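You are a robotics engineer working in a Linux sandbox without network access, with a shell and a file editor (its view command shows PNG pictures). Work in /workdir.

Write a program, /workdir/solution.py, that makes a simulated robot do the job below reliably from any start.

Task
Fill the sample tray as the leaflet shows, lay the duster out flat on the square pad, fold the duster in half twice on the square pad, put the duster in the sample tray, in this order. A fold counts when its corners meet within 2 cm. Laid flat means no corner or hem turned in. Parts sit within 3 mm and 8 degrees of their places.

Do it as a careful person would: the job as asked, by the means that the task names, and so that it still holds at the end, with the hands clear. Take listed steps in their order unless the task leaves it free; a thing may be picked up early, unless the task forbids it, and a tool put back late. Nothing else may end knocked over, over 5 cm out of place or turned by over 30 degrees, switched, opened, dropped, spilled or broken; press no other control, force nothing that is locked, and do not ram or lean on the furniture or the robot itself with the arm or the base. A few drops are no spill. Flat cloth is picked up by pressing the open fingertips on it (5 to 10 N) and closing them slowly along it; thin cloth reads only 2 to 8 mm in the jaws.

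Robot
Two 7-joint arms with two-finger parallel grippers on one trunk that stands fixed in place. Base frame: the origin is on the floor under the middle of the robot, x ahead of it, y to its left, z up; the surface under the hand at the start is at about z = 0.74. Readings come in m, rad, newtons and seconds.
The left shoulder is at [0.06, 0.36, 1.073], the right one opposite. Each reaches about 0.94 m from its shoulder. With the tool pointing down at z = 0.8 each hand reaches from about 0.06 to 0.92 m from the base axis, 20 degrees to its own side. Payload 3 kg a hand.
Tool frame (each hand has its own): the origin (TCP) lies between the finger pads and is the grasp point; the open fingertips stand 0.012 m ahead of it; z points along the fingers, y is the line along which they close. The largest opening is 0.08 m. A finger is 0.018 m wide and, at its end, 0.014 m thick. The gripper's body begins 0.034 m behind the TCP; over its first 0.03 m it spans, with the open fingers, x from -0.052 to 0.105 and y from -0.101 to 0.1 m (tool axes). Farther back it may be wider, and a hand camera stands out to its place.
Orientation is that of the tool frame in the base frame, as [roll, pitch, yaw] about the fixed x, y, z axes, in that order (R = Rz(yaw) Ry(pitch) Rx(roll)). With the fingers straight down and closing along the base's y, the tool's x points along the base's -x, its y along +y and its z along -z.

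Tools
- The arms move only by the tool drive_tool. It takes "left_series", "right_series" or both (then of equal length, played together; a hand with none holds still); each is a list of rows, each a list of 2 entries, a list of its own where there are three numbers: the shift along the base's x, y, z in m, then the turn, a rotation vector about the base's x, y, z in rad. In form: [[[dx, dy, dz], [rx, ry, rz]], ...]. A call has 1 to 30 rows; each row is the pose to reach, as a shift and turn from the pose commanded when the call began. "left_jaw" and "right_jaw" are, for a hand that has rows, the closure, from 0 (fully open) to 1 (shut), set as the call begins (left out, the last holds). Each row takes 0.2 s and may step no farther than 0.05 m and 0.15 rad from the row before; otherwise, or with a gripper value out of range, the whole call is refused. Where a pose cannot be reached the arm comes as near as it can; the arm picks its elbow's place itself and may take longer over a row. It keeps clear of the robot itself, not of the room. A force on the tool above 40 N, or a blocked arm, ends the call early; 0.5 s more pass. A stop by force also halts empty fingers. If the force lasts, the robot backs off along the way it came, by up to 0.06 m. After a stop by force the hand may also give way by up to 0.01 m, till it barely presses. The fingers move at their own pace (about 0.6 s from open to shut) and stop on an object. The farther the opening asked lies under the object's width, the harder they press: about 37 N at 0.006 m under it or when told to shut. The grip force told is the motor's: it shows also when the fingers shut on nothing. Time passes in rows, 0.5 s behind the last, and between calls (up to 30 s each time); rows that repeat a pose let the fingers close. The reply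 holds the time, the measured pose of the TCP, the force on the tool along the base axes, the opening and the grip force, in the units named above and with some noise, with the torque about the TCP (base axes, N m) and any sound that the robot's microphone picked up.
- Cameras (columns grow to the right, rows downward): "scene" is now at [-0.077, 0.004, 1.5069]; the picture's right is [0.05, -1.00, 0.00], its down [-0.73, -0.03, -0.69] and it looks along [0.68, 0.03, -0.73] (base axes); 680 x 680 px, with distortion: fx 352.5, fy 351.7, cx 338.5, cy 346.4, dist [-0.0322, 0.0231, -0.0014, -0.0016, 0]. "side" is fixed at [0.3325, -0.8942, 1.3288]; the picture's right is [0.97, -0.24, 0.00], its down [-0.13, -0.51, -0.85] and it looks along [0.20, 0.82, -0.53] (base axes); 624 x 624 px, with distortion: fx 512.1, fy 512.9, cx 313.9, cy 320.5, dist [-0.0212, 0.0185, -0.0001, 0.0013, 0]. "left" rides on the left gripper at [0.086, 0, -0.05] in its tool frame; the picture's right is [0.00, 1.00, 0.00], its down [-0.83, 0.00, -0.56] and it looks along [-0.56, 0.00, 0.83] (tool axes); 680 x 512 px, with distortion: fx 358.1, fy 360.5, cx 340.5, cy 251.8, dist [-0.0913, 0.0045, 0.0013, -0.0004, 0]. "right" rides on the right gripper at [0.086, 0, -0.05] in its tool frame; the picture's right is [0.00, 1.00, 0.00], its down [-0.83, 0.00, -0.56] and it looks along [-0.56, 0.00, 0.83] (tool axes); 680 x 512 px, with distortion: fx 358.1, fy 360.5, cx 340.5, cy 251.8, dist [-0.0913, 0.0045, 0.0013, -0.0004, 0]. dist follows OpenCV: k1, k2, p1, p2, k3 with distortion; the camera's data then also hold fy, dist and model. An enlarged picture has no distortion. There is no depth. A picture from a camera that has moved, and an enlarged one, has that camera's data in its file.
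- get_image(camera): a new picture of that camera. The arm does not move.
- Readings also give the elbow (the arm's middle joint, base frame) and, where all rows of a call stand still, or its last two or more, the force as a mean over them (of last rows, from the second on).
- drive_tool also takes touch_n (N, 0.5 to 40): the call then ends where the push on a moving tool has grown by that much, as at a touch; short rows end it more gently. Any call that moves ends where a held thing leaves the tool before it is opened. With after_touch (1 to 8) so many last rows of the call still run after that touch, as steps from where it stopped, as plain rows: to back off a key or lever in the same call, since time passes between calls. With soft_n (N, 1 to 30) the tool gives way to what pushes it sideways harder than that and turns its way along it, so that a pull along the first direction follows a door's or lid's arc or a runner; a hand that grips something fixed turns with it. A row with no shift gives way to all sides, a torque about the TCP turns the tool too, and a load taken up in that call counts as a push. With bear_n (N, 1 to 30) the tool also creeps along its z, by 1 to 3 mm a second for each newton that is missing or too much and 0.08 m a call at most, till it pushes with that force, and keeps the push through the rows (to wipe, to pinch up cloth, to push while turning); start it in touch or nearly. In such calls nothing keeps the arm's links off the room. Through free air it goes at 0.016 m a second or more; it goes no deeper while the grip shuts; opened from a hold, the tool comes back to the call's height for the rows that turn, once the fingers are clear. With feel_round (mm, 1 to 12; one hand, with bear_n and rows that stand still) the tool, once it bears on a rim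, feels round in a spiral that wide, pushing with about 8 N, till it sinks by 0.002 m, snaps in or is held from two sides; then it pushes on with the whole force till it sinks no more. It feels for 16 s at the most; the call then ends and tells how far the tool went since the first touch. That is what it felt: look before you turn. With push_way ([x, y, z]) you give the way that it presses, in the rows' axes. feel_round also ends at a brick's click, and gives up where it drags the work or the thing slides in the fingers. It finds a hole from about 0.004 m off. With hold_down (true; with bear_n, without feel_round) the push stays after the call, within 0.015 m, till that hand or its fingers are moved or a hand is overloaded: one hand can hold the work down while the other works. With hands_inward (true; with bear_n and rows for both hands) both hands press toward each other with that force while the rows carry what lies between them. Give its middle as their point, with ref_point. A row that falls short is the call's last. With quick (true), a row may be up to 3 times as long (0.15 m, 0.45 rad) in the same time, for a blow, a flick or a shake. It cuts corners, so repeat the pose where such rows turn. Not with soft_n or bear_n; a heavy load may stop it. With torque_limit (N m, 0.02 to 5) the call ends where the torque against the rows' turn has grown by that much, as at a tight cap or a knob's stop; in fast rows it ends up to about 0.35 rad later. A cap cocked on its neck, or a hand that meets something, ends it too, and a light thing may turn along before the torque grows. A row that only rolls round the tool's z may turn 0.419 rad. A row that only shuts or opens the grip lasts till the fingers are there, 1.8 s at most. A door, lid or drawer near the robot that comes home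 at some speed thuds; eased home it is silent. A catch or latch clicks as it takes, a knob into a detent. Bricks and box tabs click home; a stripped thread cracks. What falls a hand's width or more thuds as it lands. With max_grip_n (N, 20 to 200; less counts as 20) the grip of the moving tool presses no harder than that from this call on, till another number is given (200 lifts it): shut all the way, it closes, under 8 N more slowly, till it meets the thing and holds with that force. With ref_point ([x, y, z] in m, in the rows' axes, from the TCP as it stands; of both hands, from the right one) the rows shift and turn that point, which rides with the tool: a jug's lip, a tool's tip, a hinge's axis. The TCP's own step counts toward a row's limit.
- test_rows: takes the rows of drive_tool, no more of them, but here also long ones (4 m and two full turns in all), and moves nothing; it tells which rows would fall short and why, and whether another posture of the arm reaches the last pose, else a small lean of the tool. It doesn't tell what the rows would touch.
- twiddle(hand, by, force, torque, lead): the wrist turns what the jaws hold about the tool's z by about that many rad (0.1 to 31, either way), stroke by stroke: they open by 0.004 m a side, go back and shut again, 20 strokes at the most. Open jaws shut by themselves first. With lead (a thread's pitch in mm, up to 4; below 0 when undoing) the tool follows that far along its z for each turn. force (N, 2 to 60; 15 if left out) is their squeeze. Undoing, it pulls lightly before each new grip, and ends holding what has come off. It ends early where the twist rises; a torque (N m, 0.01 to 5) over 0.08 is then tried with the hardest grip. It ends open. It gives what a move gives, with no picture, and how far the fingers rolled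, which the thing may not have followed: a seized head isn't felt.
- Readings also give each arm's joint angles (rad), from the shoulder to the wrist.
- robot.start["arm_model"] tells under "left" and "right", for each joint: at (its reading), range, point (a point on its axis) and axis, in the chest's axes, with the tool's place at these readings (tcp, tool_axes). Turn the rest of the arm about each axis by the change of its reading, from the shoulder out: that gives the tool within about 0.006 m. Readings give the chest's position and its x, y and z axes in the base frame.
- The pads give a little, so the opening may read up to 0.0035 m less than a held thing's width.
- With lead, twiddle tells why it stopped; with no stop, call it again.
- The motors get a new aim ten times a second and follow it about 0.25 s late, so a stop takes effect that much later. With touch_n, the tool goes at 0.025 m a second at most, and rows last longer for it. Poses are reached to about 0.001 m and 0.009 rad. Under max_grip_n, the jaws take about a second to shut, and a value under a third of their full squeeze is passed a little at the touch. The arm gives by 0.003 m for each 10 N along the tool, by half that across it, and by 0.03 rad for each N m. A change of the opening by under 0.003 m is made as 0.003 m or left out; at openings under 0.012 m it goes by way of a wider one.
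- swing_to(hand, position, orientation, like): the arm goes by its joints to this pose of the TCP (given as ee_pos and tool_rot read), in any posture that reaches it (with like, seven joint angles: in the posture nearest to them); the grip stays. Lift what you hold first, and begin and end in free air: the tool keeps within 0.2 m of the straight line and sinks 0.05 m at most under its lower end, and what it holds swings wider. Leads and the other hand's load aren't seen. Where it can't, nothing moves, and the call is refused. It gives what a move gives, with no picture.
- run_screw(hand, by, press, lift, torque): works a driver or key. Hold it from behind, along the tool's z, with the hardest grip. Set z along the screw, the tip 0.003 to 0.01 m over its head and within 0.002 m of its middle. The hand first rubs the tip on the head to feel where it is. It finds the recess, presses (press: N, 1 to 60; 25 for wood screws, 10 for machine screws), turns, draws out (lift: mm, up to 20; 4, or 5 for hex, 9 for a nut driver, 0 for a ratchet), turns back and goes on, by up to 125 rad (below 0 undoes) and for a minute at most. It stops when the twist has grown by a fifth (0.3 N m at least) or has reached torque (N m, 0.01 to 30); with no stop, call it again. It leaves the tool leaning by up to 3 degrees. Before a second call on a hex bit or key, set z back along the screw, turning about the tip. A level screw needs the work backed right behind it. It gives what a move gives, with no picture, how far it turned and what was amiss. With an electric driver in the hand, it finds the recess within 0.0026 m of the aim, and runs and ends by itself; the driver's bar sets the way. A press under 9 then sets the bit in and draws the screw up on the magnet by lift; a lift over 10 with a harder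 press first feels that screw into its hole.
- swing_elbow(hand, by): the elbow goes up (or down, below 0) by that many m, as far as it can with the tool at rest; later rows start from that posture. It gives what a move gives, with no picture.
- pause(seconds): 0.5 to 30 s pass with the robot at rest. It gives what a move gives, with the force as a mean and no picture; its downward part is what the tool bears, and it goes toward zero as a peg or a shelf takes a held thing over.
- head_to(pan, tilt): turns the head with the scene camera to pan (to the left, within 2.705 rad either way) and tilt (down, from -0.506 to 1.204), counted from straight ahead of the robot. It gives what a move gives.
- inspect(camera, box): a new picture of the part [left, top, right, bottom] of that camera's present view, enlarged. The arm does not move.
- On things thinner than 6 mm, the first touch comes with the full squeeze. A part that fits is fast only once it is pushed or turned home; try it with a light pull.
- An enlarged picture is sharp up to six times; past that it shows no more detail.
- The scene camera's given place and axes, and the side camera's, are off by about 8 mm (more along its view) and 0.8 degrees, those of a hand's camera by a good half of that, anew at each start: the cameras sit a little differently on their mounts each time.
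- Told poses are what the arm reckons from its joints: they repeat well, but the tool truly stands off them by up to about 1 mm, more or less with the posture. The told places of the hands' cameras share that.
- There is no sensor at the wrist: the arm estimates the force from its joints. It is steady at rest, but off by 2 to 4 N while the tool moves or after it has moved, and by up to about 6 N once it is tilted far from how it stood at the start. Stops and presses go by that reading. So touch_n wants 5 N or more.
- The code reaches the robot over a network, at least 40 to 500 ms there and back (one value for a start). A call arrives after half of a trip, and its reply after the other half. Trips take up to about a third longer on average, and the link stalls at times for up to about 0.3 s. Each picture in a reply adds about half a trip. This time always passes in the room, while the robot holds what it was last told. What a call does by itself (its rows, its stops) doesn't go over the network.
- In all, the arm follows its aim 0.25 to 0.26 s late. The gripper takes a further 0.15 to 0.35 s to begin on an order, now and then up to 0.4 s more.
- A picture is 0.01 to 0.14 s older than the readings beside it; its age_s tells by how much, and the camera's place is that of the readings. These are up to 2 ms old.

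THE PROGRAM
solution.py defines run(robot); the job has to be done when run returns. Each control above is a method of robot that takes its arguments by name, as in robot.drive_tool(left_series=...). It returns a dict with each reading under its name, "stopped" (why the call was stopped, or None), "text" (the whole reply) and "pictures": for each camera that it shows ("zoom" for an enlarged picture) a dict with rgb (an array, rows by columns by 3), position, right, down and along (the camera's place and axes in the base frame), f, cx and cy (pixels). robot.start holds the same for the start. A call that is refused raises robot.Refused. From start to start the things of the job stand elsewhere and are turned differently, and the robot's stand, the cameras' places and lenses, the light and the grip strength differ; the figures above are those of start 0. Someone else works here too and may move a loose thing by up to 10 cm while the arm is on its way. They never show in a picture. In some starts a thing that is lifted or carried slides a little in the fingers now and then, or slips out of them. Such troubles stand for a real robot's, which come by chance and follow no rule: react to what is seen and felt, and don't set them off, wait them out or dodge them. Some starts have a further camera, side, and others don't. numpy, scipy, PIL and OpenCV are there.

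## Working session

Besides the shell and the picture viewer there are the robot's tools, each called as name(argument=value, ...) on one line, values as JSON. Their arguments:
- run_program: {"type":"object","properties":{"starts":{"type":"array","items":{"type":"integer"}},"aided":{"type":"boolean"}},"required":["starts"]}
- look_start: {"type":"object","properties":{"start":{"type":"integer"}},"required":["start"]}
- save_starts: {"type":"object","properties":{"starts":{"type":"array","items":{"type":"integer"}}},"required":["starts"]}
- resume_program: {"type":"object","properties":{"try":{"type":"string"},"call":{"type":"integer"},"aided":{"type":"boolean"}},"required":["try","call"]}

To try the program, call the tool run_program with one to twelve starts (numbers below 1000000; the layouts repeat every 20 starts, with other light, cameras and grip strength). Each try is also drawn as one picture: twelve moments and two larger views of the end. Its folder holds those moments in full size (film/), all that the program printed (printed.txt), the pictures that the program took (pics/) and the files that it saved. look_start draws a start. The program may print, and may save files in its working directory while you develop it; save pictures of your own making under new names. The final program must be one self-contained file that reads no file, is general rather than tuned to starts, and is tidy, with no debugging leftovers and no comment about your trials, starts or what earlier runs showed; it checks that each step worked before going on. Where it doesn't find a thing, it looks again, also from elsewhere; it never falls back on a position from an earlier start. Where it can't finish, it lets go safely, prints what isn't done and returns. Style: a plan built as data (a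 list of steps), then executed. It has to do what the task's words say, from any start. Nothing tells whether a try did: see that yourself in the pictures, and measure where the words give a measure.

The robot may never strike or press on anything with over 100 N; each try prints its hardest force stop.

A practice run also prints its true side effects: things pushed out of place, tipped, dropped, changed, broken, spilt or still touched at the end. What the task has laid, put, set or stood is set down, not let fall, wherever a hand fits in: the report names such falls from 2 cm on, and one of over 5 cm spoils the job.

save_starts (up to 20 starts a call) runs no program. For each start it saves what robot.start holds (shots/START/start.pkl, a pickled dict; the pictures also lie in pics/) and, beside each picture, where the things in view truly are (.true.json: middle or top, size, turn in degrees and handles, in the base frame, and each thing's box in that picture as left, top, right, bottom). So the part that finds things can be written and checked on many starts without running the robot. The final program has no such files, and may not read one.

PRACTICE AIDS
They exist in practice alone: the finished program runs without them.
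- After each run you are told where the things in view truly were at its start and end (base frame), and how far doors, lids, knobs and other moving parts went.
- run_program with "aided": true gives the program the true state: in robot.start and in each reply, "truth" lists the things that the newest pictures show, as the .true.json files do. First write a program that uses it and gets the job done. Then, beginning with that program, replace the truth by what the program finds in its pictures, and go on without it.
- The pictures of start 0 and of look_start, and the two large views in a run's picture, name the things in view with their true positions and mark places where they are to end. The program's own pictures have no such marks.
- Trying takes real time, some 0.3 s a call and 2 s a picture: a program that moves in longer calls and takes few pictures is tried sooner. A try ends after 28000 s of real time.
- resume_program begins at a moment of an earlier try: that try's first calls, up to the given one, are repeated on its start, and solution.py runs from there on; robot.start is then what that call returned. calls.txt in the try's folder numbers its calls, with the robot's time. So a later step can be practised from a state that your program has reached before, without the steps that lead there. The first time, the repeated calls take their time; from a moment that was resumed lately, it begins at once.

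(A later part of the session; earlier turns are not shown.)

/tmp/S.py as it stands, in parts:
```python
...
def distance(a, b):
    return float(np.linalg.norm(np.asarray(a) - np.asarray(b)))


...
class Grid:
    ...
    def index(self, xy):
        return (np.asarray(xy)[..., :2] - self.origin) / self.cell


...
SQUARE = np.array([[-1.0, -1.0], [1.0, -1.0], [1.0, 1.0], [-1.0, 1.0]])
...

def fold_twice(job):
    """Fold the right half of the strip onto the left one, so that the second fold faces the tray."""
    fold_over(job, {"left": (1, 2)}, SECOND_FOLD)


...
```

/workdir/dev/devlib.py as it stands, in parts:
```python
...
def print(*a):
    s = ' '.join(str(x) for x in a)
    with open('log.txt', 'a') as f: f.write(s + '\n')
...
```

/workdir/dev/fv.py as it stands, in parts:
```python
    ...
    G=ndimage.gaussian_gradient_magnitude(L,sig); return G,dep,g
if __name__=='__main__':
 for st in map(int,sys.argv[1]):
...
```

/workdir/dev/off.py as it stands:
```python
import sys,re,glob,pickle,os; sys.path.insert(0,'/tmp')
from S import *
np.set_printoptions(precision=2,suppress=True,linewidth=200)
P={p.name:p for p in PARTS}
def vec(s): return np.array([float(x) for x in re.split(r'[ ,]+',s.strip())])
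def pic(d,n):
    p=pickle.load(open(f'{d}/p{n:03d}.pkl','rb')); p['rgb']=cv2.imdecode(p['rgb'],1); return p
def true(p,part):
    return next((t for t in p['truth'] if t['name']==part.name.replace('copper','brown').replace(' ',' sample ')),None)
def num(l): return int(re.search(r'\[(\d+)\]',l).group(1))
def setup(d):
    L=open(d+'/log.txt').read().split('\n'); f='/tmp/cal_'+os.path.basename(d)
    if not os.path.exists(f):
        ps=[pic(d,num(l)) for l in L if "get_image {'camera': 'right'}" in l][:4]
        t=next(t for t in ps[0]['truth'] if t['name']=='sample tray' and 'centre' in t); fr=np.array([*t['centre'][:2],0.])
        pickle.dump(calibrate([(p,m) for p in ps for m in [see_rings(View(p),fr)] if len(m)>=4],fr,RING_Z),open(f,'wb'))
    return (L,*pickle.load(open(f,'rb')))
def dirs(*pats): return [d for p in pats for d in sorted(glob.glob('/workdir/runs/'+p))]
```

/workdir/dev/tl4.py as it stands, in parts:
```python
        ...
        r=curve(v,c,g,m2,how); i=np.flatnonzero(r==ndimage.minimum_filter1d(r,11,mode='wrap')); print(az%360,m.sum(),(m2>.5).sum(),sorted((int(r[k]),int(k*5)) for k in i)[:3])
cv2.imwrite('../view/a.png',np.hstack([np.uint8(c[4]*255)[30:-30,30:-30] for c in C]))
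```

```bash
cd /workdir/dev; cat rel.py st.py; python rel.py '068*'; python st.py '068*'
```

```text
import sys,re,glob,os,numpy as np
# rel.py run...: corner offsets (mm) once folding starts. F flat, S strip (pair offsets), P packet (offsets from the mean); ABS=1 adds raw corners
for d in sys.argv[1:]:
  for d in sorted(glob.glob('/workdir/runs/'+d)):
    L=open(d+'/log.txt').read().split('\n'); on=any('NOTE variant' in l for l in L); prev=None; print('==',d.split('/')[-1],*[l[13:].split(' /')[0] for l in L if 'NOTE variant' in l])
    for l in L:
        if l.startswith('STEP'):
            if ('fold_once' in l or re.match(r'STEP fold the duster in half \d',l)) and prev: print('  flat',l.split()[-1],prev)
            if 'STEP lay' in l: on=False
            on=on or 'fold' in l
        if on and ('TROUBLE' in l or 'Could not' in l or 'passed its limit' in l or 'Error' in l or 'AHEAD' in l or l.startswith('  NOTE')): print('  ',l.strip()[:70], 'STOP' if 'limit' in l else '')
        if l.strip().startswith('TRUE'):
            c=np.array(eval(l[l.index('[['):]))*1000; tag=l.split()[1] if l.split()[1]!='open' else ''
            if tag and os.environ.get('Q'): continue
            z=c[:,2]-740; D=np.linalg.norm(c[:,None]-c[None],axis=-1); H=np.linalg.norm(c[:,None,:2]-c[None,:,:2],axis=-1)
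            if H.max()<120: s=f'P h{H.max():.0f} d{D.max():.0f} '+' '.join('(%d,%d,%d)'%(*(c[i,:2]-c[:,:2].mean(0)).round(),round(z[i])) for i in range(4))
            elif H.max()<320:
                j=1 if H[0,1]<H[0,3] else 3; k=4-j
                s='S '+' '.join('(%d,%d,z%d/%d)'%(*(c[a,:2]-c[b,:2]).round(),round(z[a]),round(z[b])) for a,b in ((0,j),(k,2)))+f' len {H[0,k]:.0f},{H[j,2]:.0f}'
            else: s='F sides '+' '.join('%.0f'%H[i,(i+1)%4] for i in range(4))+f' diag {H[0,2]:.0f} {H[1,3]:.0f} z '+' '.join('%.0f'%q for q in z)
            if os.environ.get('ABS'): s=s[:9 if s[0]=='P' else 1]+' '+' '.join('(%d,%d,%d)'%(*c[i,:2].round(),round(z[i])) for i in range(4))
            prev=s
            if on: print('  ',tag,s)
from off import *
def corners(l): return np.array(eval(l[l.index('[['):]))*1000
h=lambda c:max(distance(a[:2],b[:2]) for a in c for b in c)
for d in dirs(*sys.argv[1:]):
    L=open(d+'/log.txt').read().split('\n')
    for i,l in enumerate(L):
        if not (l.startswith('STEP put') or l.startswith('STEP stow')): continue
        j=next((k for k in range(i+1,len(L)) if L[k].startswith('STEP')),len(L)); S=L[i:j]
        if not any('TRUE carried' in s for s in S): continue
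        c0=corners(next(s for s in L[i::-1] if 'TRUE' in s)); k1=next(k for k,s in enumerate(S) if 'TRUE pinched' in s); k2=next(k for k,s in enumerate(S) if 'TRUE carried' in s)
        o=lambda s:re.search(r'o=([\d.]+)',s)[1]
        end=[s for s in L[j:j+45] if 'TRUE  ' in s][:1]
        print(d[-11:],*[s[12:] for s in S if 'NOTE stow' in s],re.search(r' ([LR])x',S[k1-1])[1],'o',o(S[k1-2]),o(S[k1-1]),o(S[k2-1]),'z',re.search(r'x\d+ \[([^\]]*)\]',S[k1-2])[1].split()[-1],'h %.0f %.0f %.0f'%(h(c0),h(corners(S[k1])),h(corners(S[k2]))),*['%.0f'%h(corners(e)) for e in end])
== 068_start120
  flat 341 F sides 262 256 256 263 diag 380 353 z 4 13 3 3
   before F sides 262 256 256 263 diag 380 353 z 4 13 3 3
   NOTE past [9. 7.] 
   held S (41,-16,z4/8) (44,-5,z13/20) len 263,253
   opened S (23,-16,z4/23) (27,-8,z13/27) len 262,255
   swept S (7,-15,z4/15) (4,-11,z12/11) len 262,258
    S (9,-15,z4/17) (4,-12,z13/11) len 262,259
   NOTE beyond 12 
   NOTE ear 0.012 
   before S (9,-15,z4/17) (4,-12,z13/11) len 262,259
   NOTE past [-1.] 
   held P h69 d86 (-6,-37,62) (6,20,13) (2,32,11) (-2,-16,68)
   opened P h47 d63 (4,-26,52) (2,8,12) (-3,20,10) (-3,-3,43)
   swept P h26 d29 (3,14,20) (6,-12,7) (-2,0,3) (-6,-2,5)
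    P h25 d29 (2,13,19) (7,-12,6) (-2,0,3) (-6,-1,5)
   NOTE beyond 21 
   Could not fold the duster in half again: the corners do not meet. 
  flat 575 F sides 265 258 262 262 diag 374 366 z 8 16 3 3
   before F sides 265 258 262 262 diag 374 366 z 8 16 3 3
   NOTE past [ 9. 10.] 
   held S (32,-10,z8/8) (45,0,z15/21) len 265,256
   opened S (18,-11,z7/17) (6,-2,z16/21) len 265,256
   swept S (5,-13,z5/15) (3,-4,z14/14) len 264,255
    S (11,-11,z5/17) (2,-3,z17/16) len 264,256
   NOTE beyond 5 
   NOTE ear 0.013 
   before S (11,-11,z5/17) (2,-3,z17/16) len 264,256
   NOTE past [5.] 
   held P h68 d81 (-4,-40,59) (10,24,16) (8,27,15) (-16,-11,58)
   opened P h30 d41 (10,-15,44) (6,10,16) (4,13,15) (-19,-7,28)
   swept P h21 d26 (6,-5,27) (6,2,14) (2,5,12) (-14,-1,12)
    P h22 d24 (8,-4,20) (6,0,13) (2,4,10) (-14,0,10)
   NOTE beyond 6 
   pinched P h21 d23 (7,-4,20) (5,1,13) (1,5,10) (-14,-1,10)
   carried P h28 d28 (6,-7,26) (7,8,19) (2,10,18) (-14,-10,13)
    P h26 d27 (7,-7,25) (6,7,19) (2,9,17) (-14,-10,13)
    P h28 d29 (8,-6,19) (6,7,18) (2,9,15) (-16,-11,12)
== 068_start121
  flat 290 F sides 260 264 266 265 diag 374 372 z 13 3 8 3
   before F sides 260 264 266 265 diag 374 372 z 13 3 8 3
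   [303] t=453.4 drive_tool {'bear_n': 7, 'right_jaw': 1.0, 'left_jaw': 1 STOP
   NOTE past [36.  8.] 
   held S (38,6,z13/20) (11,-38,z3/30) len 265,223
   opened S (16,2,z12/17) (0,-38,z3/20) len 265,225
   swept S (7,3,z11/14) (-6,-26,z3/3) len 265,236
    S (7,1,z12/15) (-7,-26,z3/4) len 266,240
   NOTE beyond 10 
   NOTE ear 0.083 
   Could not fold the duster in half: a corner is turned in. 
  flat 681 F sides 257 258 263 263 diag 372 364 z 3 3 15 8
   before F sides 257 258 263 263 diag 372 364 z 3 3 15 8
   NOTE past [10.  3.] 
   held S (50,-8,z3/24) (9,-2,z3/35) len 257,251
   opened S (7,-1,z3/15) (3,-3,z3/22) len 256,257
   swept S (7,1,z3/13) (2,-5,z3/19) len 257,262
    S (8,0,z3/9) (0,-3,z3/20) len 258,260
   NOTE beyond 9 
   NOTE ear 0.01 
   before S (8,0,z3/9) (0,-3,z3/20) len 258,260
   NOTE past [5.] 
   held P h68 d83 (0,-38,53) (2,28,3) (2,30,20) (-4,-22,69)
   opened P h45 d58 (6,-24,42) (-2,18,3) (-2,20,19) (-2,-12,52)
   swept P h16 d30 (4,-9,31) (0,2,3) (0,4,19) (-6,4,24)
    P h13 d22 (6,-3,21) (-6,-1,3) (4,1,13) (-4,3,16)
   NOTE beyond 6 
   pinched P h11 d22 (5,-4,22) (-5,-1,3) (4,1,13) (-3,3,16)
   carried P h16 d21 (-1,-8,24) (6,6,10) (3,2,15) (-8,-2,19)
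    P h15 d20 (0,-7,24) (5,6,10) (2,2,15) (-8,-2,19)
    P h15 d18 (1,-5,20) (5,6,8) (3,2,13) (-8,-2,17)
== 068_start122
  flat 412 F sides 260 261 265 262 diag 371 371 z 7 12 13 7
   before F sides 260 261 265 262 diag 371 371 z 7 12 13 7
   NOTE past [31. 21.] 
   held S (-44,2,z21/12) (-32,16,z34/12) len 249,263
   opened S (-19,1,z33/12) (-13,11,z32/12) len 253,263
   swept S (19,-2,z5/6) (9,9,z6/6) len 256,266
    S (18,-3,z11/4) (9,9,z9/6) len 256,267
   NOTE beyond 19 
   Could not fold the duster in half: the corners do not meet. 
  flat 638 F sides 264 263 261 266 diag 372 373 z 7 3 12 3
   before F sides 264 263 261 266 diag 372 373 z 7 3 12 3
   NOTE past [10. 24.] 
   held S (40,-14,z7/21) (33,1,z3/37) len 265,250
   opened S (28,-23,z5/32) (11,0,z3/14) len 265,243
   swept S (1,-19,z3/14) (10,-2,z3/8) len 266,249
    S (5,-18,z5/17) (11,-3,z3/8) len 266,251
   NOTE beyond 11 
   NOTE ear 0.011 
   before S (5,-18,z5/17) (11,-3,z3/8) len 266,251
   NOTE past [-4.] 
   held P h55 d87 (-5,-37,72) (-4,5,40) (-2,18,7) (10,14,3)
   opened P h25 d47 (4,-14,46) (-10,-2,15) (-4,10,7) (10,5,3)
   swept P h15 d22 (3,-2,24) (-6,-4,7) (-5,6,5) (8,1,3)
    P h18 d18 (3,2,16) (-6,-10,8) (-5,6,6) (8,1,3)
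   NOTE beyond 6 
   pinched P h19 d20 (3,1,16) (-7,-10,8) (-4,7,6) (8,2,3)
   carried P h27 d27 (3,-6,21) (-4,-14,10) (-8,10,10) (8,10,6)
    P h26 d26 (4,-5,20) (-4,-14,10) (-8,10,10) (8,9,6)
    P h27 d27 (4,-4,17) (-4,-15,10) (-8,10,9) (8,9,6)
== 068_start123
  flat 686 F sides 256 253 257 251 diag 370 349 z 11 12 18 18
   before F sides 256 253 257 251 diag 370 349 z 11 12 18 18
   NOTE past [25. 11.] 
   held S (44,8,z10/33) (35,-2,z18/41) len 246,236
   opened S (30,18,z10/36) (1,2,z18/26) len 246,230
   swept S (12,11,z7/10) (-8,-4,z9/5) len 261,245
    S (12,10,z8/11) (-8,-5,z8/5) len 261,245
   NOTE beyond 19 
   Could not fold the duster in half: the corners do not meet. 
  flat 1128 F sides 267 260 247 247 diag 368 353 z 8 7 15 11
   before F sides 267 260 247 247 diag 368 353 z 8 7 15 11
   NOTE past [26.  9.] 
   held S (51,12,z8/34) (4,-16,z11/32) len 245,220
   opened S (9,-4,z8/11) (-5,-9,z11/18) len 245,240
   swept S (6,-5,z7/8) (-19,2,z12/3) len 247,255
    S (7,-6,z7/7) (-17,1,z11/3) len 248,256
   NOTE beyond 14 
   NOTE ear 0.012 
   before S (7,-6,z7/7) (-17,1,z11/3) len 248,256
   NOTE past [-9.] 
   held P h38 d66 (10,14,7) (3,19,7) (2,-17,59) (-14,-15,61)
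   if time.time()-_T0>CAP: raise SystemError('real time cap') 
   SystemError: real time cap 
== 068_start125
  flat 280 F sides 261 261 265 265 diag 378 366 z 3 3 10 3
   before F sides 261 261 265 265 diag 378 366 z 3 3 10 3
   NOTE past [ 4. 10.] 
   held S (49,1,z3/23) (36,-6,z3/27) len 261,254
   opened S (19,-4,z3/15) (23,-9,z3/34) len 261,256
   swept S (12,-4,z3/13) (-2,-6,z3/18) len 263,261
    S (15,-5,z3/13) (-3,-4,z3/12) len 263,264
   NOTE beyond 7 
   NOTE ear 0.011 
   before S (15,-5,z3/13) (-3,-4,z3/12) len 263,264
   NOTE past [5.] 
   held P h71 d87 (12,30,3) (-9,-37,41) (1,-27,68) (-3,34,13)
   opened P h41 d54 (12,7,3) (-12,-26,39) (1,8,19) (-1,11,13)
   swept P h28 d39 (11,2,3) (-14,-10,31) (3,3,13) (-1,6,11)
    P h23 d35 (10,1,3) (-11,-9,29) (1,3,12) (-1,5,10)
   NOTE beyond 4 
   pinched P h23 d35 (10,1,3) (-11,-9,29) (2,3,12) (0,5,11)
   carried P h31 d42 (10,8,6) (-10,-16,35) (0,2,19) (0,6,16)
    P h30 d42 (9,8,6) (-9,-16,35) (1,2,19) (-1,6,15)
    P h23 d34 (8,5,6) (-7,-13,31) (0,2,14) (0,5,13)
== 068_start126
  flat 360 F sides 258 261 266 265 diag 377 366 z 3 3 4 4
   before F sides 258 261 266 265 diag 377 366 z 3 3 4 4
   NOTE past [ 4. 22.] 
   held S (31,25,z3/31) (25,-7,z3/25) len 258,225
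   opened S (23,14,z3/20) (7,-8,z3/18) len 259,236
   swept S (6,-3,z3/4) (1,-7,z3/15) len 260,256
    S (6,-2,z3/5) (0,-5,z3/14) len 260,257
   NOTE beyond 14 
   Could not fold the duster in half: the corners do not meet. 
  flat 693 F sides 261 261 258 259 diag 375 359 z 3 12 3 12
   before F sides 261 261 258 259 diag 375 359 z 3 12 3 12
   NOTE past [26. 17.] 
   held S (-40,-4,z13/12) (-42,-12,z42/3) len 248,256
   opened S (-38,0,z28/12) (-25,-4,z32/3) len 252,256
   swept S (3,1,z19/12) (1,-5,z23/3) len 252,258
    S (-1,1,z20/12) (4,-1,z21/3) len 256,257
   NOTE beyond 55 
   Could not fold the duster in half: the corners do not meet. 
  flat 1024 F sides 260 265 264 262 diag 373 371 z 8 14 3 3
   if time.time()-_T0>CAP: raise SystemError('real time cap') 
   SystemError: real time cap 
== 068_start127
  flat 264 F sides 260 261 259 256 diag 361 371 z 15 8 13 13
   before F sides 260 261 259 256 diag 361 371 z 15 8 13 13
   NOTE past [10.  4.] 
   held S (22,1,z15/35) (43,-7,z8/30) len 260,253
   opened S (8,-1,z14/22) (8,-5,z8/13) len 261,257
   swept S (5,-6,z11/5) (8,-3,z7/9) len 261,264
    S (6,-6,z11/4) (10,-3,z5/7) len 261,264
   NOTE beyond 6 
   NOTE ear 0.012 
   before S (6,-6,z11/4) (10,-3,z5/7) len 261,264
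   NOTE past [16.] 
   held P h85 d96 (8,34,11) (-7,-44,50) (-5,-30,62) (3,40,5)
   opened P h80 d84 (10,26,11) (-12,-46,33) (0,-14,31) (4,32,5)
   swept P h17 d19 (4,-4,11) (6,-5,21) (-7,6,15) (-2,2,5)
    P h16 d18 (4,-4,9) (6,-4,19) (-8,6,14) (-2,2,4)
   NOTE beyond 6 
   pinched P h19 d20 (6,-4,10) (2,-4,21) (-10,6,15) (0,2,5)
   carried P h21 d22 (8,2,14) (3,-6,21) (-13,2,19) (1,2,10)
    P h20 d20 (7,3,13) (5,-7,21) (-12,3,19) (1,2,10)
    P h20 d21 (8,2,13) (4,-6,19) (-12,2,18) (1,2,10)
== 068_start129
  flat 329 F sides 262 263 260 263 diag 373 368 z 7 7 3 3
   before F sides 262 263 260 263 diag 373 368 z 7 7 3 3
   NOTE past [24.  8.] 
   held S (-54,-4,z29/3) (-53,24,z26/3) len 231,259
   opened S (-19,4,z33/3) (-11,10,z27/3) len 253,259
   swept S (-3,4,z10/3) (3,7,z8/3) len 259,262
    S (-5,4,z8/3) (2,6,z8/3) len 260,262
   NOTE beyond 6 
   NOTE ear 0.012 
   before S (-5,4,z8/3) (2,6,z8/3) len 260,262
   NOTE past [5.] 
   held P h64 d85 (3,31,7) (-3,-27,67) (-9,-32,60) (8,28,3)
   opened P h10 d26 (-4,3,6) (3,4,14) (1,-6,28) (0,0,3)
   swept P h9 d21 (-5,2,5) (3,3,11) (2,-4,24) (-1,-1,3)
    P h9 d19 (-4,2,4) (2,3,10) (4,-3,20) (-2,-1,3)
   NOTE beyond 10 
   pinched P h10 d20 (-4,2,4) (3,2,11) (3,-4,21) (-1,0,3)
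   carried P h15 d26 (-5,0,9) (2,1,17) (6,-6,27) (-4,5,6)
    P h16 d25 (-4,1,9) (3,1,17) (6,-6,27) (-5,5,7)
    P h16 d22 (-4,0,9) (4,2,12) (6,-6,23) (-6,4,7)
== 068_start130
  flat 282 F sides 268 267 261 261 diag 373 374 z 9 4 12 16
   before F sides 268 267 261 261 diag 373 374 z 9 4 12 16
   NOTE past [23. 16.] 
   held S (44,-13,z8/22) (39,-4,z13/35) len 262,253
   opened S (32,-7,z8/35) (13,3,z14/37) len 262,253
   swept S (-15,-7,z5/16) (0,-1,z4/7) len 264,258
    S (-13,-7,z4/16) (0,-2,z6/8) len 265,260
   NOTE beyond 13 
   NOTE ear 0.008 
   before S (-13,-7,z4/16) (0,-2,z6/8) len 265,260
   NOTE past [5.] 
   held P h73 d98 (-15,-26,58) (-10,-36,74) (13,32,8) (13,30,6)
   opened P h59 d64 (-10,-30,34) (3,-21,44) (4,27,8) (4,24,5)
   swept P h16 d22 (-10,-5,20) (2,3,7) (4,2,6) (5,-1,4)
    P h14 d19 (-10,-2,16) (2,2,9) (4,1,5) (4,-2,3)
   NOTE beyond 6 
   pinched P h15 d19 (-10,-2,16) (1,2,10) (4,2,7) (5,-2,5)
   carried P h23 d24 (-10,-8,18) (-2,0,12) (3,3,11) (9,5,11)
    P h16 d19 (-5,-8,21) (-2,0,14) (1,3,11) (5,4,10)
    P h16 d19 (-6,-7,18) (-2,0,12) (2,3,10) (6,4,9)
== 068_start131
  flat 1110 F sides 258 259 263 262 diag 375 361 z 5 12 10 3
   before F sides 258 259 263 262 diag 375 361 z 5 12 10 3
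   NOTE past [11.  2.] 
   held S (50,-14,z5/18) (38,-9,z12/31) len 258,253
   opened S (21,-6,z5/29) (11,-6,z12/24) len 258,258
   swept S (6,-5,z3/15) (-10,-4,z9/3) len 262,262
    S (7,-4,z4/15) (-11,-4,z10/7) len 260,261
   NOTE beyond 16 
   Could not fold the duster in half: the corners do not meet. 
== 068_start134
  flat 279 F sides 267 260 264 267 diag 376 373 z 6 14 9 4
   before F sides 267 260 264 267 diag 376 373 z 6 14 9 4
   NOTE past [ 3. 20.] 
   held S (37,13,z6/38) (31,-2,z14/20) len 267,252
   opened S (16,5,z7/32) (19,-10,z14/37) len 266,251
   swept S (-9,3,z3/4) (-7,-6,z11/14) len 267,258
    S (-8,3,z3/4) (-6,-5,z10/16) len 267,259
   NOTE beyond 12 
   NOTE ear 0.009 
   before S (-8,3,z3/4) (-6,-5,z10/16) len 267,259
   NOTE past [9.] 
   held P h60 d91 (-2,28,3) (-10,-30,72) (7,-24,58) (6,26,3)
   opened P h10 d16 (-3,1,3) (-5,-2,15) (2,1,13) (5,0,3)
   swept P h8 d12 (-3,1,3) (-3,-2,12) (2,2,8) (5,0,3)
    P h8 d9 (-4,1,3) (-2,-2,9) (1,2,7) (4,0,3)
   NOTE beyond 4 
   pinched P h8 d8 (-4,1,3) (0,-2,9) (2,2,7) (4,-1,3)
   carried P h13 d14 (-4,2,7) (5,-8,12) (-1,2,14) (1,3,9)
    P h14 d15 (-4,2,7) (6,-8,11) (-2,2,15) (0,3,9)
    P h15 d15 (-5,2,7) (6,-8,10) (-2,3,13) (0,3,8)
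== 068_start136
  flat 285 F sides 266 269 259 256 diag 371 371 z 3 3 10 13
   before F sides 266 269 259 256 diag 371 371 z 3 3 10 13
   NOTE past [11. 12.] 
   held S (48,-16,z3/17) (22,-3,z13/26) len 257,245
   opened S (13,-7,z3/22) (11,-2,z11/9) len 258,253
   swept S (6,-6,z3/17) (13,-4,z10/3) len 258,256
    S (5,-6,z3/14) (11,-4,z11/3) len 260,258
   NOTE beyond 5 
   NOTE ear 0.01 
   before S (5,-6,z3/14) (11,-4,z11/3) len 260,258
   NOTE past [6.] 
   held P h67 d79 (3,-36,45) (-1,-16,66) (-6,30,3) (5,24,11)
   opened P h51 d58 (6,-28,32) (2,-6,40) (-10,20,3) (2,14,11)
   swept P h21 d29 (6,-10,22) (-2,2,6) (-8,6,3) (4,0,9)
    P h21 d27 (5,-10,20) (-1,2,6) (-9,6,3) (5,0,8)
   NOTE beyond 8 
   pinched P h20 d26 (4,-10,20) (0,2,6) (-8,6,3) (6,0,9)
   carried P h19 d26 (4,-10,23) (-2,2,10) (-8,5,6) (7,3,11)
    P h21 d28 (4,-11,24) (-2,2,11) (-8,6,6) (6,3,10)
    P h21 d25 (5,-10,20) (-2,2,9) (-9,6,6) (5,2,10)
68_start120 L o 0.0043 0.004 0.0043 z 0.7576 h 22 21 28 26
68_start121 R o 0.0045 0.004 0.004 z 0.7571 h 13 11 16 15
68_start122 R o 0.0036 0.0032 0.0032 z 0.7569 h 18 19 27 26
68_start125 R o 0.008 0.0044 0.0048 z 0.7569 h 23 23 31 30
68_start127 R o 0.0037 0.0035 0.0035 z 0.7567 h 16 19 21 20
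68_start129 R o 0.0038 0.0038 0.0038 z 0.7569 h 9 10 15 16
68_start130 R o 0.0041 0.004 0.004 z 0.7574 h 14 15 23 16
68_start134 R o 0.0035 0.0032 0.0032 z 0.7575 h 8 8 13 14
68_start136 R o 0.0057 0.0033 0.0033 z 0.757 h 21 20 19 21
```

```bash
cd /workdir/dev; cat > can.py <<'EOF'
from off import *
def C(l): c=np.array(eval(l[l.index('[['):]))*1000; c[:,2]-=740; return c
def folds(*pats):
    out=[]
    for d in dirs(*pats):
        L=open(d+'/log.txt').read().split('\n'); S=[i for i,l in enumerate(L) if l.startswith('STEP')]+[len(L)]; order=None
        for a,b in zip(S,S[1:]):
            seg=L[a:b]; kind=2 if 'again' in L[a] or 'fold_twice' in L[a] else 1 if 'fold' in L[a] else 3 if 'put' in L[a] or 'stow' in L[a] else 4 if 'settle' in L[a] else 0
            T={}
            for i,l in enumerate(seg):
                if l.startswith('  TRUE'): T.setdefault(l.split()[1],C(l)); T['last']=C(l); T['n']=next((num(m) for m in seg[i::-1] if m.startswith('   [')),0)
            if kind==1 and 'before' in T:
                c=T['before']; m=c.mean(0); order=[int(np.argmax((c-m)[:,:2]@w)) for w in SQUARE]   # NR FR FL NL
            if kind and order and 'last' in T:
                o={k:(v[order] if k!='n' else v) for k,v in T.items()}; o.update(kind=kind,d=d,seg=seg,name=d.split('/')[-1].replace('_start',':'),failed=any('Could not' in l for l in seg))
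                for l in seg:
                    if 'NOTE past' in l: o['past']=vec(l[l.index('[')+1:l.index(']')])
                    if 'NOTE beyond' in l: o['beyond']=int(l.split()[-1])
                out.append(o)
    return out
f=lambda v:'(%s)'%','.join('%3d'%round(x) for x in v)
if __name__=='__main__':
  F=folds(*sys.argv[1:])
  print('first: top-bottom right, left | z | bottom moved | past')
  for o in F:
    if o['kind']==1 and 'open' in o:
        c,b=o['open'],o['before']; print(o['name'],f(c[0,:2]-c[1,:2]),f(c[3,:2]-c[2,:2]),'z',f(c[:,2]),'was',f(b[:,2]),'mv',f(c[1,:2]-b[1,:2]),f(c[2,:2]-b[2,:2]),o.get('past'),o.get('beyond'),'X'*o['failed'])
  print('second/stow: offsets from the bottom ply (FL): NL, NR, FR(top)')
  for o in F:
    if o['kind'] in (2,4) and 'open' in o:
        c=o['last']; print(o['name'],o['kind'],*[f(c[i,:2]-c[2,:2]) for i in (3,0,1)],'z',f(c[[2,3,0,1],2]),'h%.0f'%max(distance(p[:2],q[:2]) for p in c for q in c),o.get('past',''),o.get('beyond',''),'X'*o['failed'])
EOF
python can.py '064*' '068*'
```

```text
first: top-bottom right, left | z | bottom moved | past
064:100 (  0,  8) (  7, -3) z ( 20,  5, 10, 12) was (  3, 15, 14,  6) mv (  4,  1) (  9,  2) [12. 13.] 12 
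064:102 (-11,  4) ( -6,  3) z (  9,  5, 10,  6) was (  4,  7, 14, 13) mv (  5,  2) (  4, -1) [32.  8.] 9 
064:102 ( -2,  7) ( -8,  7) z (  6,  4,  7,  8) was ( 16,  9,  9,  5) mv ( -1,  1) ( -1, -1) [35. 11.] 5 
064:103 (  1,  7) ( -8,  6) z ( 18,  9,  5, 18) was (  3, 12,  5,  3) mv (  0,  1) ( 18, -1) [14. 13.] 17 
064:104 (  1,  8) (  5,  2) z ( 12,  9,  3,  7) was (  8, 11,  3,  9) mv (  2, -4) ( -2, -3) [3. 2.] 8 
064:104 ( -5,  5) (  0,  1) z ( 19,  4,  4,  8) was (  3,  5,  3, 10) mv (  0, -1) ( 15, -2) [12.  9.] 15 
064:105 ( -2, -2) ( -3, -1) z ( 11, 11, 14, 12) was ( 12, 15, 15,  5) mv (  3, -3) (  3,  1) [125.  11.] 5 
064:107 (  1,  5) ( -2,  2) z (  9,  3,  3,  5) was ( 11,  3,  6, 11) mv ( -1,  0) (  0,  0) [14.  7.] 4 
064:108 (-49, 49) ( -4,  5) z ( 11, 10,  8, 10) was (  3, 10, 10, 10) mv ( -1,  0) (  1,  2) [12.  9.] 6 
064:109 (  7,  5) ( -7,  6) z ( 14,  3, 10,  7) was (  3,  4, 18,  7) mv (  0, -1) (  2,  3) [27. 20.] 9 
064:111 ( -3,  8) ( -8,  7) z ( 12,  3,  3,  4) was (  8,  3,  3, 12) mv (  7,  2) (  2,  2) [16.  5.] 8 
064:112 ( -3,  9) ( -4, 12) z (  8,  8, 15, 12) was (  5,  8, 15,  6) mv (  1, -2) ( -1, -2) [65.  9.] 6 
064:114 ( -4,  6) (-13, -8) z ( 22, 12,  3,  8) was (  3, 14,  3, 15) mv (  5,  2) ( 14,  3) [-133.   21.] 13 
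064:117 ( 11,  2) ( -1,  5) z ( 10,  8, 11, 13) was (  7, 14, 11,  3) mv (  2, -1) (  1,  2) [-96.  10.] 9 
068:120 ( -9, 15) ( -4, 12) z ( 17,  4, 13, 11) was (  3,  4, 13,  3) mv (  1,  0) (  2,  0) [9. 7.] 12 
068:120 (-11, 11) ( -2,  3) z ( 17,  5, 17, 16) was (  3,  8, 16,  3) mv (  0,  0) (  1, -1) [ 9. 10.] 5 
068:121 (  7, 26) ( -7, -1) z (  4,  3, 12, 15) was (  8,  3, 13,  3) mv (  0,  0) (  0,  1) [36.  8.] 10 X
068:121 ( -8,  0) (  0,  3) z (  9,  3,  3, 20) was (  8,  3,  3, 15) mv (  1,  0) ( -2,  1) [10.  3.] 9 
068:122 (  9,  9) ( 18, -3) z (  9,  6,  4, 11) was (  7, 13, 12,  7) mv ( -8, -5) (  4,  1) [31. 21.] 19 X
068:122 ( -5, 18) (-11,  3) z ( 17,  5,  3,  8) was (  3,  7,  3, 12) mv ( -1,  1) (  5,  1) [10. 24.] 11 
068:123 (  8,  5) (-12,-10) z (  5,  8,  8, 11) was ( 18, 18, 11, 12) mv ( -1, -8) ( 19,  1) [25. 11.] 19 X
068:123 ( 17, -1) ( -7,  6) z (  3, 11,  7,  7) was ( 15, 11,  8,  7) mv (  4, -3) (  0, -2) [26.  9.] 14 
068:125 (  3,  4) (-15,  5) z ( 12,  3,  3, 13) was ( 10,  3,  3,  3) mv (  0, -3) (  2, -1) [ 4. 10.] 7 
068:126 (  0,  5) ( -6,  2) z ( 14,  3,  3,  5) was (  4,  3,  3,  4) mv ( -4, -2) ( 12, -1) [ 4. 22.] 14 X
068:126 ( -1,  1) (  4, -1) z ( 20, 12,  3, 21) was (  3, 12,  3, 12) mv (  2,  4) ( 44,  3) [26. 17.] 55 X
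068:127 (-10,  3) ( -6,  6) z (  7,  5, 11,  4) was ( 13,  8, 15, 13) mv (  3, -1) (  7,  0) [10.  4.] 6 
068:129 (  2,  6) ( -5,  4) z (  8,  3,  3,  8) was (  7,  3,  3,  7) mv ( -2, -1) (  0,  1) [24.  8.] 6 
068:130 ( 13,  7) (  0,  2) z ( 16,  4,  6,  8) was (  4,  9, 16, 12) mv ( -6, -6) (  1, -2) [23. 16.] 13 
068:131 ( -7,  4) ( 11,  4) z ( 15,  4, 10,  7) was (  3,  5, 12, 10) mv ( -1,  0) (  6,  2) [11.  2.] 16 X
068:134 (  6,  5) (  8, -3) z ( 16, 10,  3,  4) was (  9, 14,  6,  4) mv (  2,  5) ( -1,  5) [ 3. 20.] 12 
068:136 ( -5,  6) (-11,  4) z ( 14,  3, 11,  3) was (  3,  3, 13, 10) mv ( -2, -3) (  2,  1) [11. 12.] 5 
second/stow: offsets from the bottom ply (FL): NL, NR, FR(top)
064:100 2 (  4, -3) (  9,  3) (  7,  0) z (  6,  6,  6, 13) h9 [-93.] 10 
064:100 4 (  2,  0) (  6,  1) ( 10,-10) z (  8, 10, 11, 16) h14   
064:102 2 ( -7,  2) (-15, 11) ( -6, 12) z (  8,  5,  6,  8) h19 [-28.] 9 
064:102 4 ( -5,  1) (-21, 14) ( -8, 10) z ( 10,  9, 10, 14) h25   
064:103 2 ( -3,  5) ( -2, 19) ( -4, 16) z (  3,  6,  7, 18) h19 [-28.] 13 
064:103 4 (  1,  5) (  2, 19) ( 26,-29) z (  6,  7,  7, 15) h54   
064:103 4 ( 13,  8) (-43, 37) (-24,  2) z (  3,  4,  3, 14) h63   
064:103 4 ( 23,  0) (-46, 19) (-21,-11) z (  6,  6, 15, 30) h72   
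064:104 2 (  4,  1) (  3,  0) (  3, -1) z (  3,  5, 12, 15) h4 [5.] 7 
064:104 4 ( -1,  6) (  1,  3) ( 23,-21) z (  6,  8, 14,  6) h36   
064:104 2 (  1,  3) ( -3,  7) (  4, -1) z (  3,  3,  8, 15) h11 [-1.] 8 
064:104 4 ( 17,  1) ( 48, -3) ( 54,-21) z (  6, 14,  6,  6) h58   
064:105 2 ( -4, -1) ( -3, 16) ( -5,  2) z ( 11, 10, 15, 14) h17 [-56.] 13 
064:107 2 ( -2,  3) ( -5, 22) ( -3, 13) z (  3,  3, 10, 20) h23 [-23.] 16 
064:107 4 ( 22,  8) ( 52, 21) ( 60,  2) z (  6,  6,  7, 14) h60   
064:107 4 ( 12, 12) ( 36, 54) ( 48, 31) z (  6,  3,  5,  7) h65   
064:107 4 ( 11, 12) ( 50, 38) ( 63,  0) z ( 12,  7,  7,  6) h63   
064:108 2 ( -4,  8) (-49,-27) ( -1,  5) z (  7,  5,  6, 10) h58 [-2.] 6 
064:108 4 ( -2,  3) (-47,-32) (  2,  0) z ( 10, 11,  9, 15) h59   
064:109 2 ( -7,  6) ( -2,  1) (-12, -3) z (  7,  6,  8, 23) h12 [-2.] 5 
064:109 4 ( 44, -8) ( 63,-28) ( 70,-50) z (  6,  6,  6, 14) h86   
064:111 2 ( -8,  8) (-15, 10) (-15, 13) z (  3,  3, 13, 17) h20 [-12.] 10 
064:111 4 ( 21, -3) ( 19, -6) ( 28,-19) z (  6,  9, 21, 15) h34   
064:112 2 ( -7, 14) (-12, 27) ( -8, 27) z ( 14,  6,  9, 11) h30 [-49.] 14 
064:112 4 ( 47,-12) ( 45, -9) ( 62,-33) z ( 13,  6,  9,  6) h70   
064:114 2 (-13,-10) ( -1, 14) ( -5, 12) z (  3,  5,  6, 21) h27 [-49.] 37 
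064:117 2 ( -1,  5) (  1, 24) ( -7, 20) z (  4,  5,  7,  8) h24 [-78.] 16 
064:117 4 ( -1,  6) (  0, 26) ( -5, -1) z (  6,  8, 10, 13) h27   
064:117 4 (-36,-38) ( -9, 39) ( -7,-24) z (  9,  3,  3,  6) h82   
068:120 2 ( -9, 12) (-13, 11) ( -5, 25) z (  6,  3,  5, 19) h25 [-1.] 21 X
068:120 2 ( -4,  3) (-20, -1) (  2, -4) z ( 13, 10, 10, 20) h22 [5.] 6 
068:120 4 ( -5,  2) (-22,-18) (  1,-13) z ( 18, 15, 12, 19) h28   
068:121 2 ( 10,  2) (  3,  4) ( 13, -2) z (  3, 13, 16, 21) h13 [5.] 6 
068:121 4 ( -2, -4) (-13, -8) ( -4,-11) z (  8, 13, 17, 20) h15   
068:122 2 (-13,  5) (-14,-11) ( -5,  1) z (  3,  6,  8, 16) h18 [-4.] 6 
068:122 4 (-17,  1) (-12,-24) ( -5,-13) z (  6,  9, 10, 17) h27   
068:125 2 (-11,  4) ( -9,  2) (-21,-10) z (  3, 10, 12, 29) h23 [5.] 4 
068:125 4 ( -8,  0) ( -8, -3) (-15,-18) z (  6, 13, 14, 31) h23   
068:127 2 ( -7,  6) (-12, 10) (  1,  0) z (  9,  4, 14, 19) h16 [16.] 6 
068:127 4 ( -7, -1) (-20,  0) ( -4, -9) z ( 13, 10, 18, 19) h20   
068:129 2 ( -3,  3) (  4,  4) (  5, -2) z (  3,  4, 10, 20) h9 [5.] 10 
068:129 4 (  1, -4) (  9, -2) ( 12,-10) z (  7,  9, 12, 23) h16   
068:130 2 ( -1,  3) ( -3,  4) (-14,  0) z (  3,  5,  9, 16) h14 [5.] 6 
068:130 4 ( -4, -1) ( -8, -4) (-12,-11) z (  9, 10, 12, 18) h16   
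068:134 2 (  8, -1) (  5,  1) (  2, -3) z (  3,  3,  7,  9) h8 [9.] 4 
068:134 4 (  5,  1) (  3,  1) ( 11,-10) z (  7,  8, 13, 10) h15   
068:136 2 (-14,  6) ( -6,  2) (  0,-10) z (  8,  3,  6, 20) h21 [6.] 8 
068:136 4 (-14,  3) ( -7, -1) (  0,-12) z ( 10,  6,  9, 20) h21   
```

```bash
cd /workdir/dev; cat > hv.py <<'EOF'
from can import *
out=[]
for o in folds(sys.argv[2]):
    if o['kind']!=int(sys.argv[1]) or 'open' not in o: continue
    n=[num(l) for l in o['seg'] if ' inspect ' in l][1]; im=pic(o['d'],n)['rgb'][...,::-1]; h,w=im.shape[:2]
    im=cv2.resize(im[int(h*.05):int(h*.68),int(w*.03):int(w*.97)],(330,220),interpolation=cv2.INTER_AREA); c=o['open']
    cv2.putText(im,o['name'][4:]+' L%d>%d R%d>%d'%(o['past'][-1],c[3,0]-c[2,0],o['past'][0],c[0,0]-c[1,0]),(3,214),0,.5,(255,0,0),1); out.append(im)
out+=[out[0]*0]*(-len(out)%4); cv2.imwrite('../view/a.png',np.vstack([np.hstack(out[i:i+4]) for i in range(0,len(out),4)]))
EOF
python hv.py 1 '068*'; python - <<'EOF'
from can import *
for o in folds('068*'):
    if o['kind']==1 and 'open' in o:
        b=o['before']; print(o['name'],'FL moved',[int(o[k][2,0]-b[2,0]) for k in ('held','opened','swept','open')],'FR',[int(o[k][1,0]-b[1,0]) for k in ('held','opened','swept','open')],'NL',[f(o[k][3]-b[2]*[1,1,0]) for k in ('held','opened','swept')],'NR',[f(o[k][0]-b[1]*[1,1,0]) for k in ('held','opened','swept')])
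EOF
```

```text
068:120 FL moved [0, 1, 3, 2] FR [0, 1, 1, 1] NL ['(-44,  5, 20)', '(-26,  8, 27)', '( -1, 11, 11)'] NR ['(-41, 15,  8)', '(-22, 16, 23)', '( -6, 15, 15)']
068:120 FL moved [0, 0, 4, 1] FR [-1, -2, -1, 0] NL ['(-45,  0, 21)', '( -6,  1, 21)', '(  1,  2, 14)'] NR ['(-33, 10,  8)', '(-20, 10, 17)', '( -6, 12, 15)']
068:121 FL moved [0, 2, 3, 0] FR [-2, -2, -2, 0] NL ['(-38, -6, 20)', '(-14, -2, 17)', '( -4, -3, 14)'] NR ['(-13, 38, 30)', '( -2, 38, 20)', '(  4, 26,  3)']
068:121 FL moved [-1, -1, -1, -2] FR [-1, -1, -1, 1] NL ['(-10,  2, 35)', '( -4,  3, 22)', '( -3,  5, 19)'] NR ['(-51,  8, 24)', '( -8,  2, 15)', '( -8, -1, 13)']
068:122 FL moved [-1, -1, 4, 4] FR [-9, -9, -8, -8] NL ['(-45,  0, 21)', '(-20, -1, 33)', '( 23, -2,  5)'] NR ['(-41, 12, 34)', '(-22,  7, 32)', '(  1,  4,  6)']
068:122 FL moved [3, 4, 5, 5] FR [-1, -1, -1, -1] NL ['(-30, -2, 37)', '( -7,  0, 14)', '( -5,  3,  8)'] NR ['(-41, 14, 21)', '(-29, 24, 32)', '( -2, 20, 14)']
068:123 FL moved [7, 7, 19, 19] FR [-3, -4, -1, -1] NL ['(-37, -8, 33)', '(-23,-18, 36)', '(  7, -9, 10)'] NR ['(-38,  7, 41)', '( -5,  3, 26)', '(  7, -3,  5)']
068:123 FL moved [-1, -1, 0, 0] FR [-1, -1, 3, 4] NL ['(-52,-14, 34)', '(-10,  2, 11)', '( -6,  3,  8)'] NR ['( -5, 16, 32)', '(  4,  9, 18)', '( 22, -4,  3)']
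068:125 FL moved [1, 1, 1, 2] FR [-4, -4, -2, 0] NL ['(-48, -2, 23)', '(-18,  3, 15)', '(-11,  3, 13)'] NR ['(-40,  5, 27)', '(-27,  8, 34)', '(  0,  3, 18)']
068:126 FL moved [7, 7, 13, 12] FR [-3, -3, -3, -4] NL ['(-24,-26, 31)', '(-16,-15, 20)', '(  7,  2,  4)'] NR ['(-28,  7, 25)', '(-10,  7, 18)', '( -4,  5, 15)']
068:126 FL moved [5, 10, 43, 44] FR [-1, -2, 1, 2] NL ['(-37,-12, 42)', '(-15, -4, 32)', '( 44, -2, 23)'] NR ['(-41, -3, 13)', '(-40,  1, 28)', '(  4,  4, 19)']
068:127 FL moved [0, 5, 7, 7] FR [0, 0, 1, 3] NL ['(-22, -1, 35)', '( -3,  1, 22)', '(  2,  6,  5)'] NR ['(-43,  7, 30)', '( -8,  4, 13)', '( -7,  2,  9)']
068:129 FL moved [-2, -2, -1, 0] FR [-3, -3, -3, -2] NL ['(-56, -6, 29)', '(-21,  2, 33)', '( -4,  4, 10)'] NR ['(-56, 23, 26)', '(-14,  9, 27)', '(  0,  5,  8)']
068:130 FL moved [-2, -2, 1, 1] FR [-6, -6, -6, -6] NL ['(-41,  1, 35)', '(-15, -6, 37)', '(  1, -1,  7)'] NR ['(-50,  9, 22)', '(-38,  3, 35)', '(  9,  2, 16)']
068:131 FL moved [0, 0, 6, 6] FR [-1, -1, -1, -1] NL ['(-38,  9, 31)', '(-11,  6, 24)', '( 16,  7,  3)'] NR ['(-51, 14, 18)', '(-22,  6, 29)', '( -7,  4, 15)']
068:134 FL moved [-1, -1, -1, -1] FR [-4, -2, 2, 2] NL ['(-38, -9, 38)', '(-17, -1, 32)', '(  8,  2,  4)'] NR ['(-35,  6, 20)', '(-21, 15, 37)', '(  9, 11, 14)']
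068:136 FL moved [-1, 2, 3, 2] FR [-2, -2, -2, -2] NL ['(-23,  3, 26)', '( -9,  3,  9)', '(-10,  5,  3)'] NR ['(-50, 15, 17)', '(-15,  6, 22)', '( -8,  5, 17)']
```

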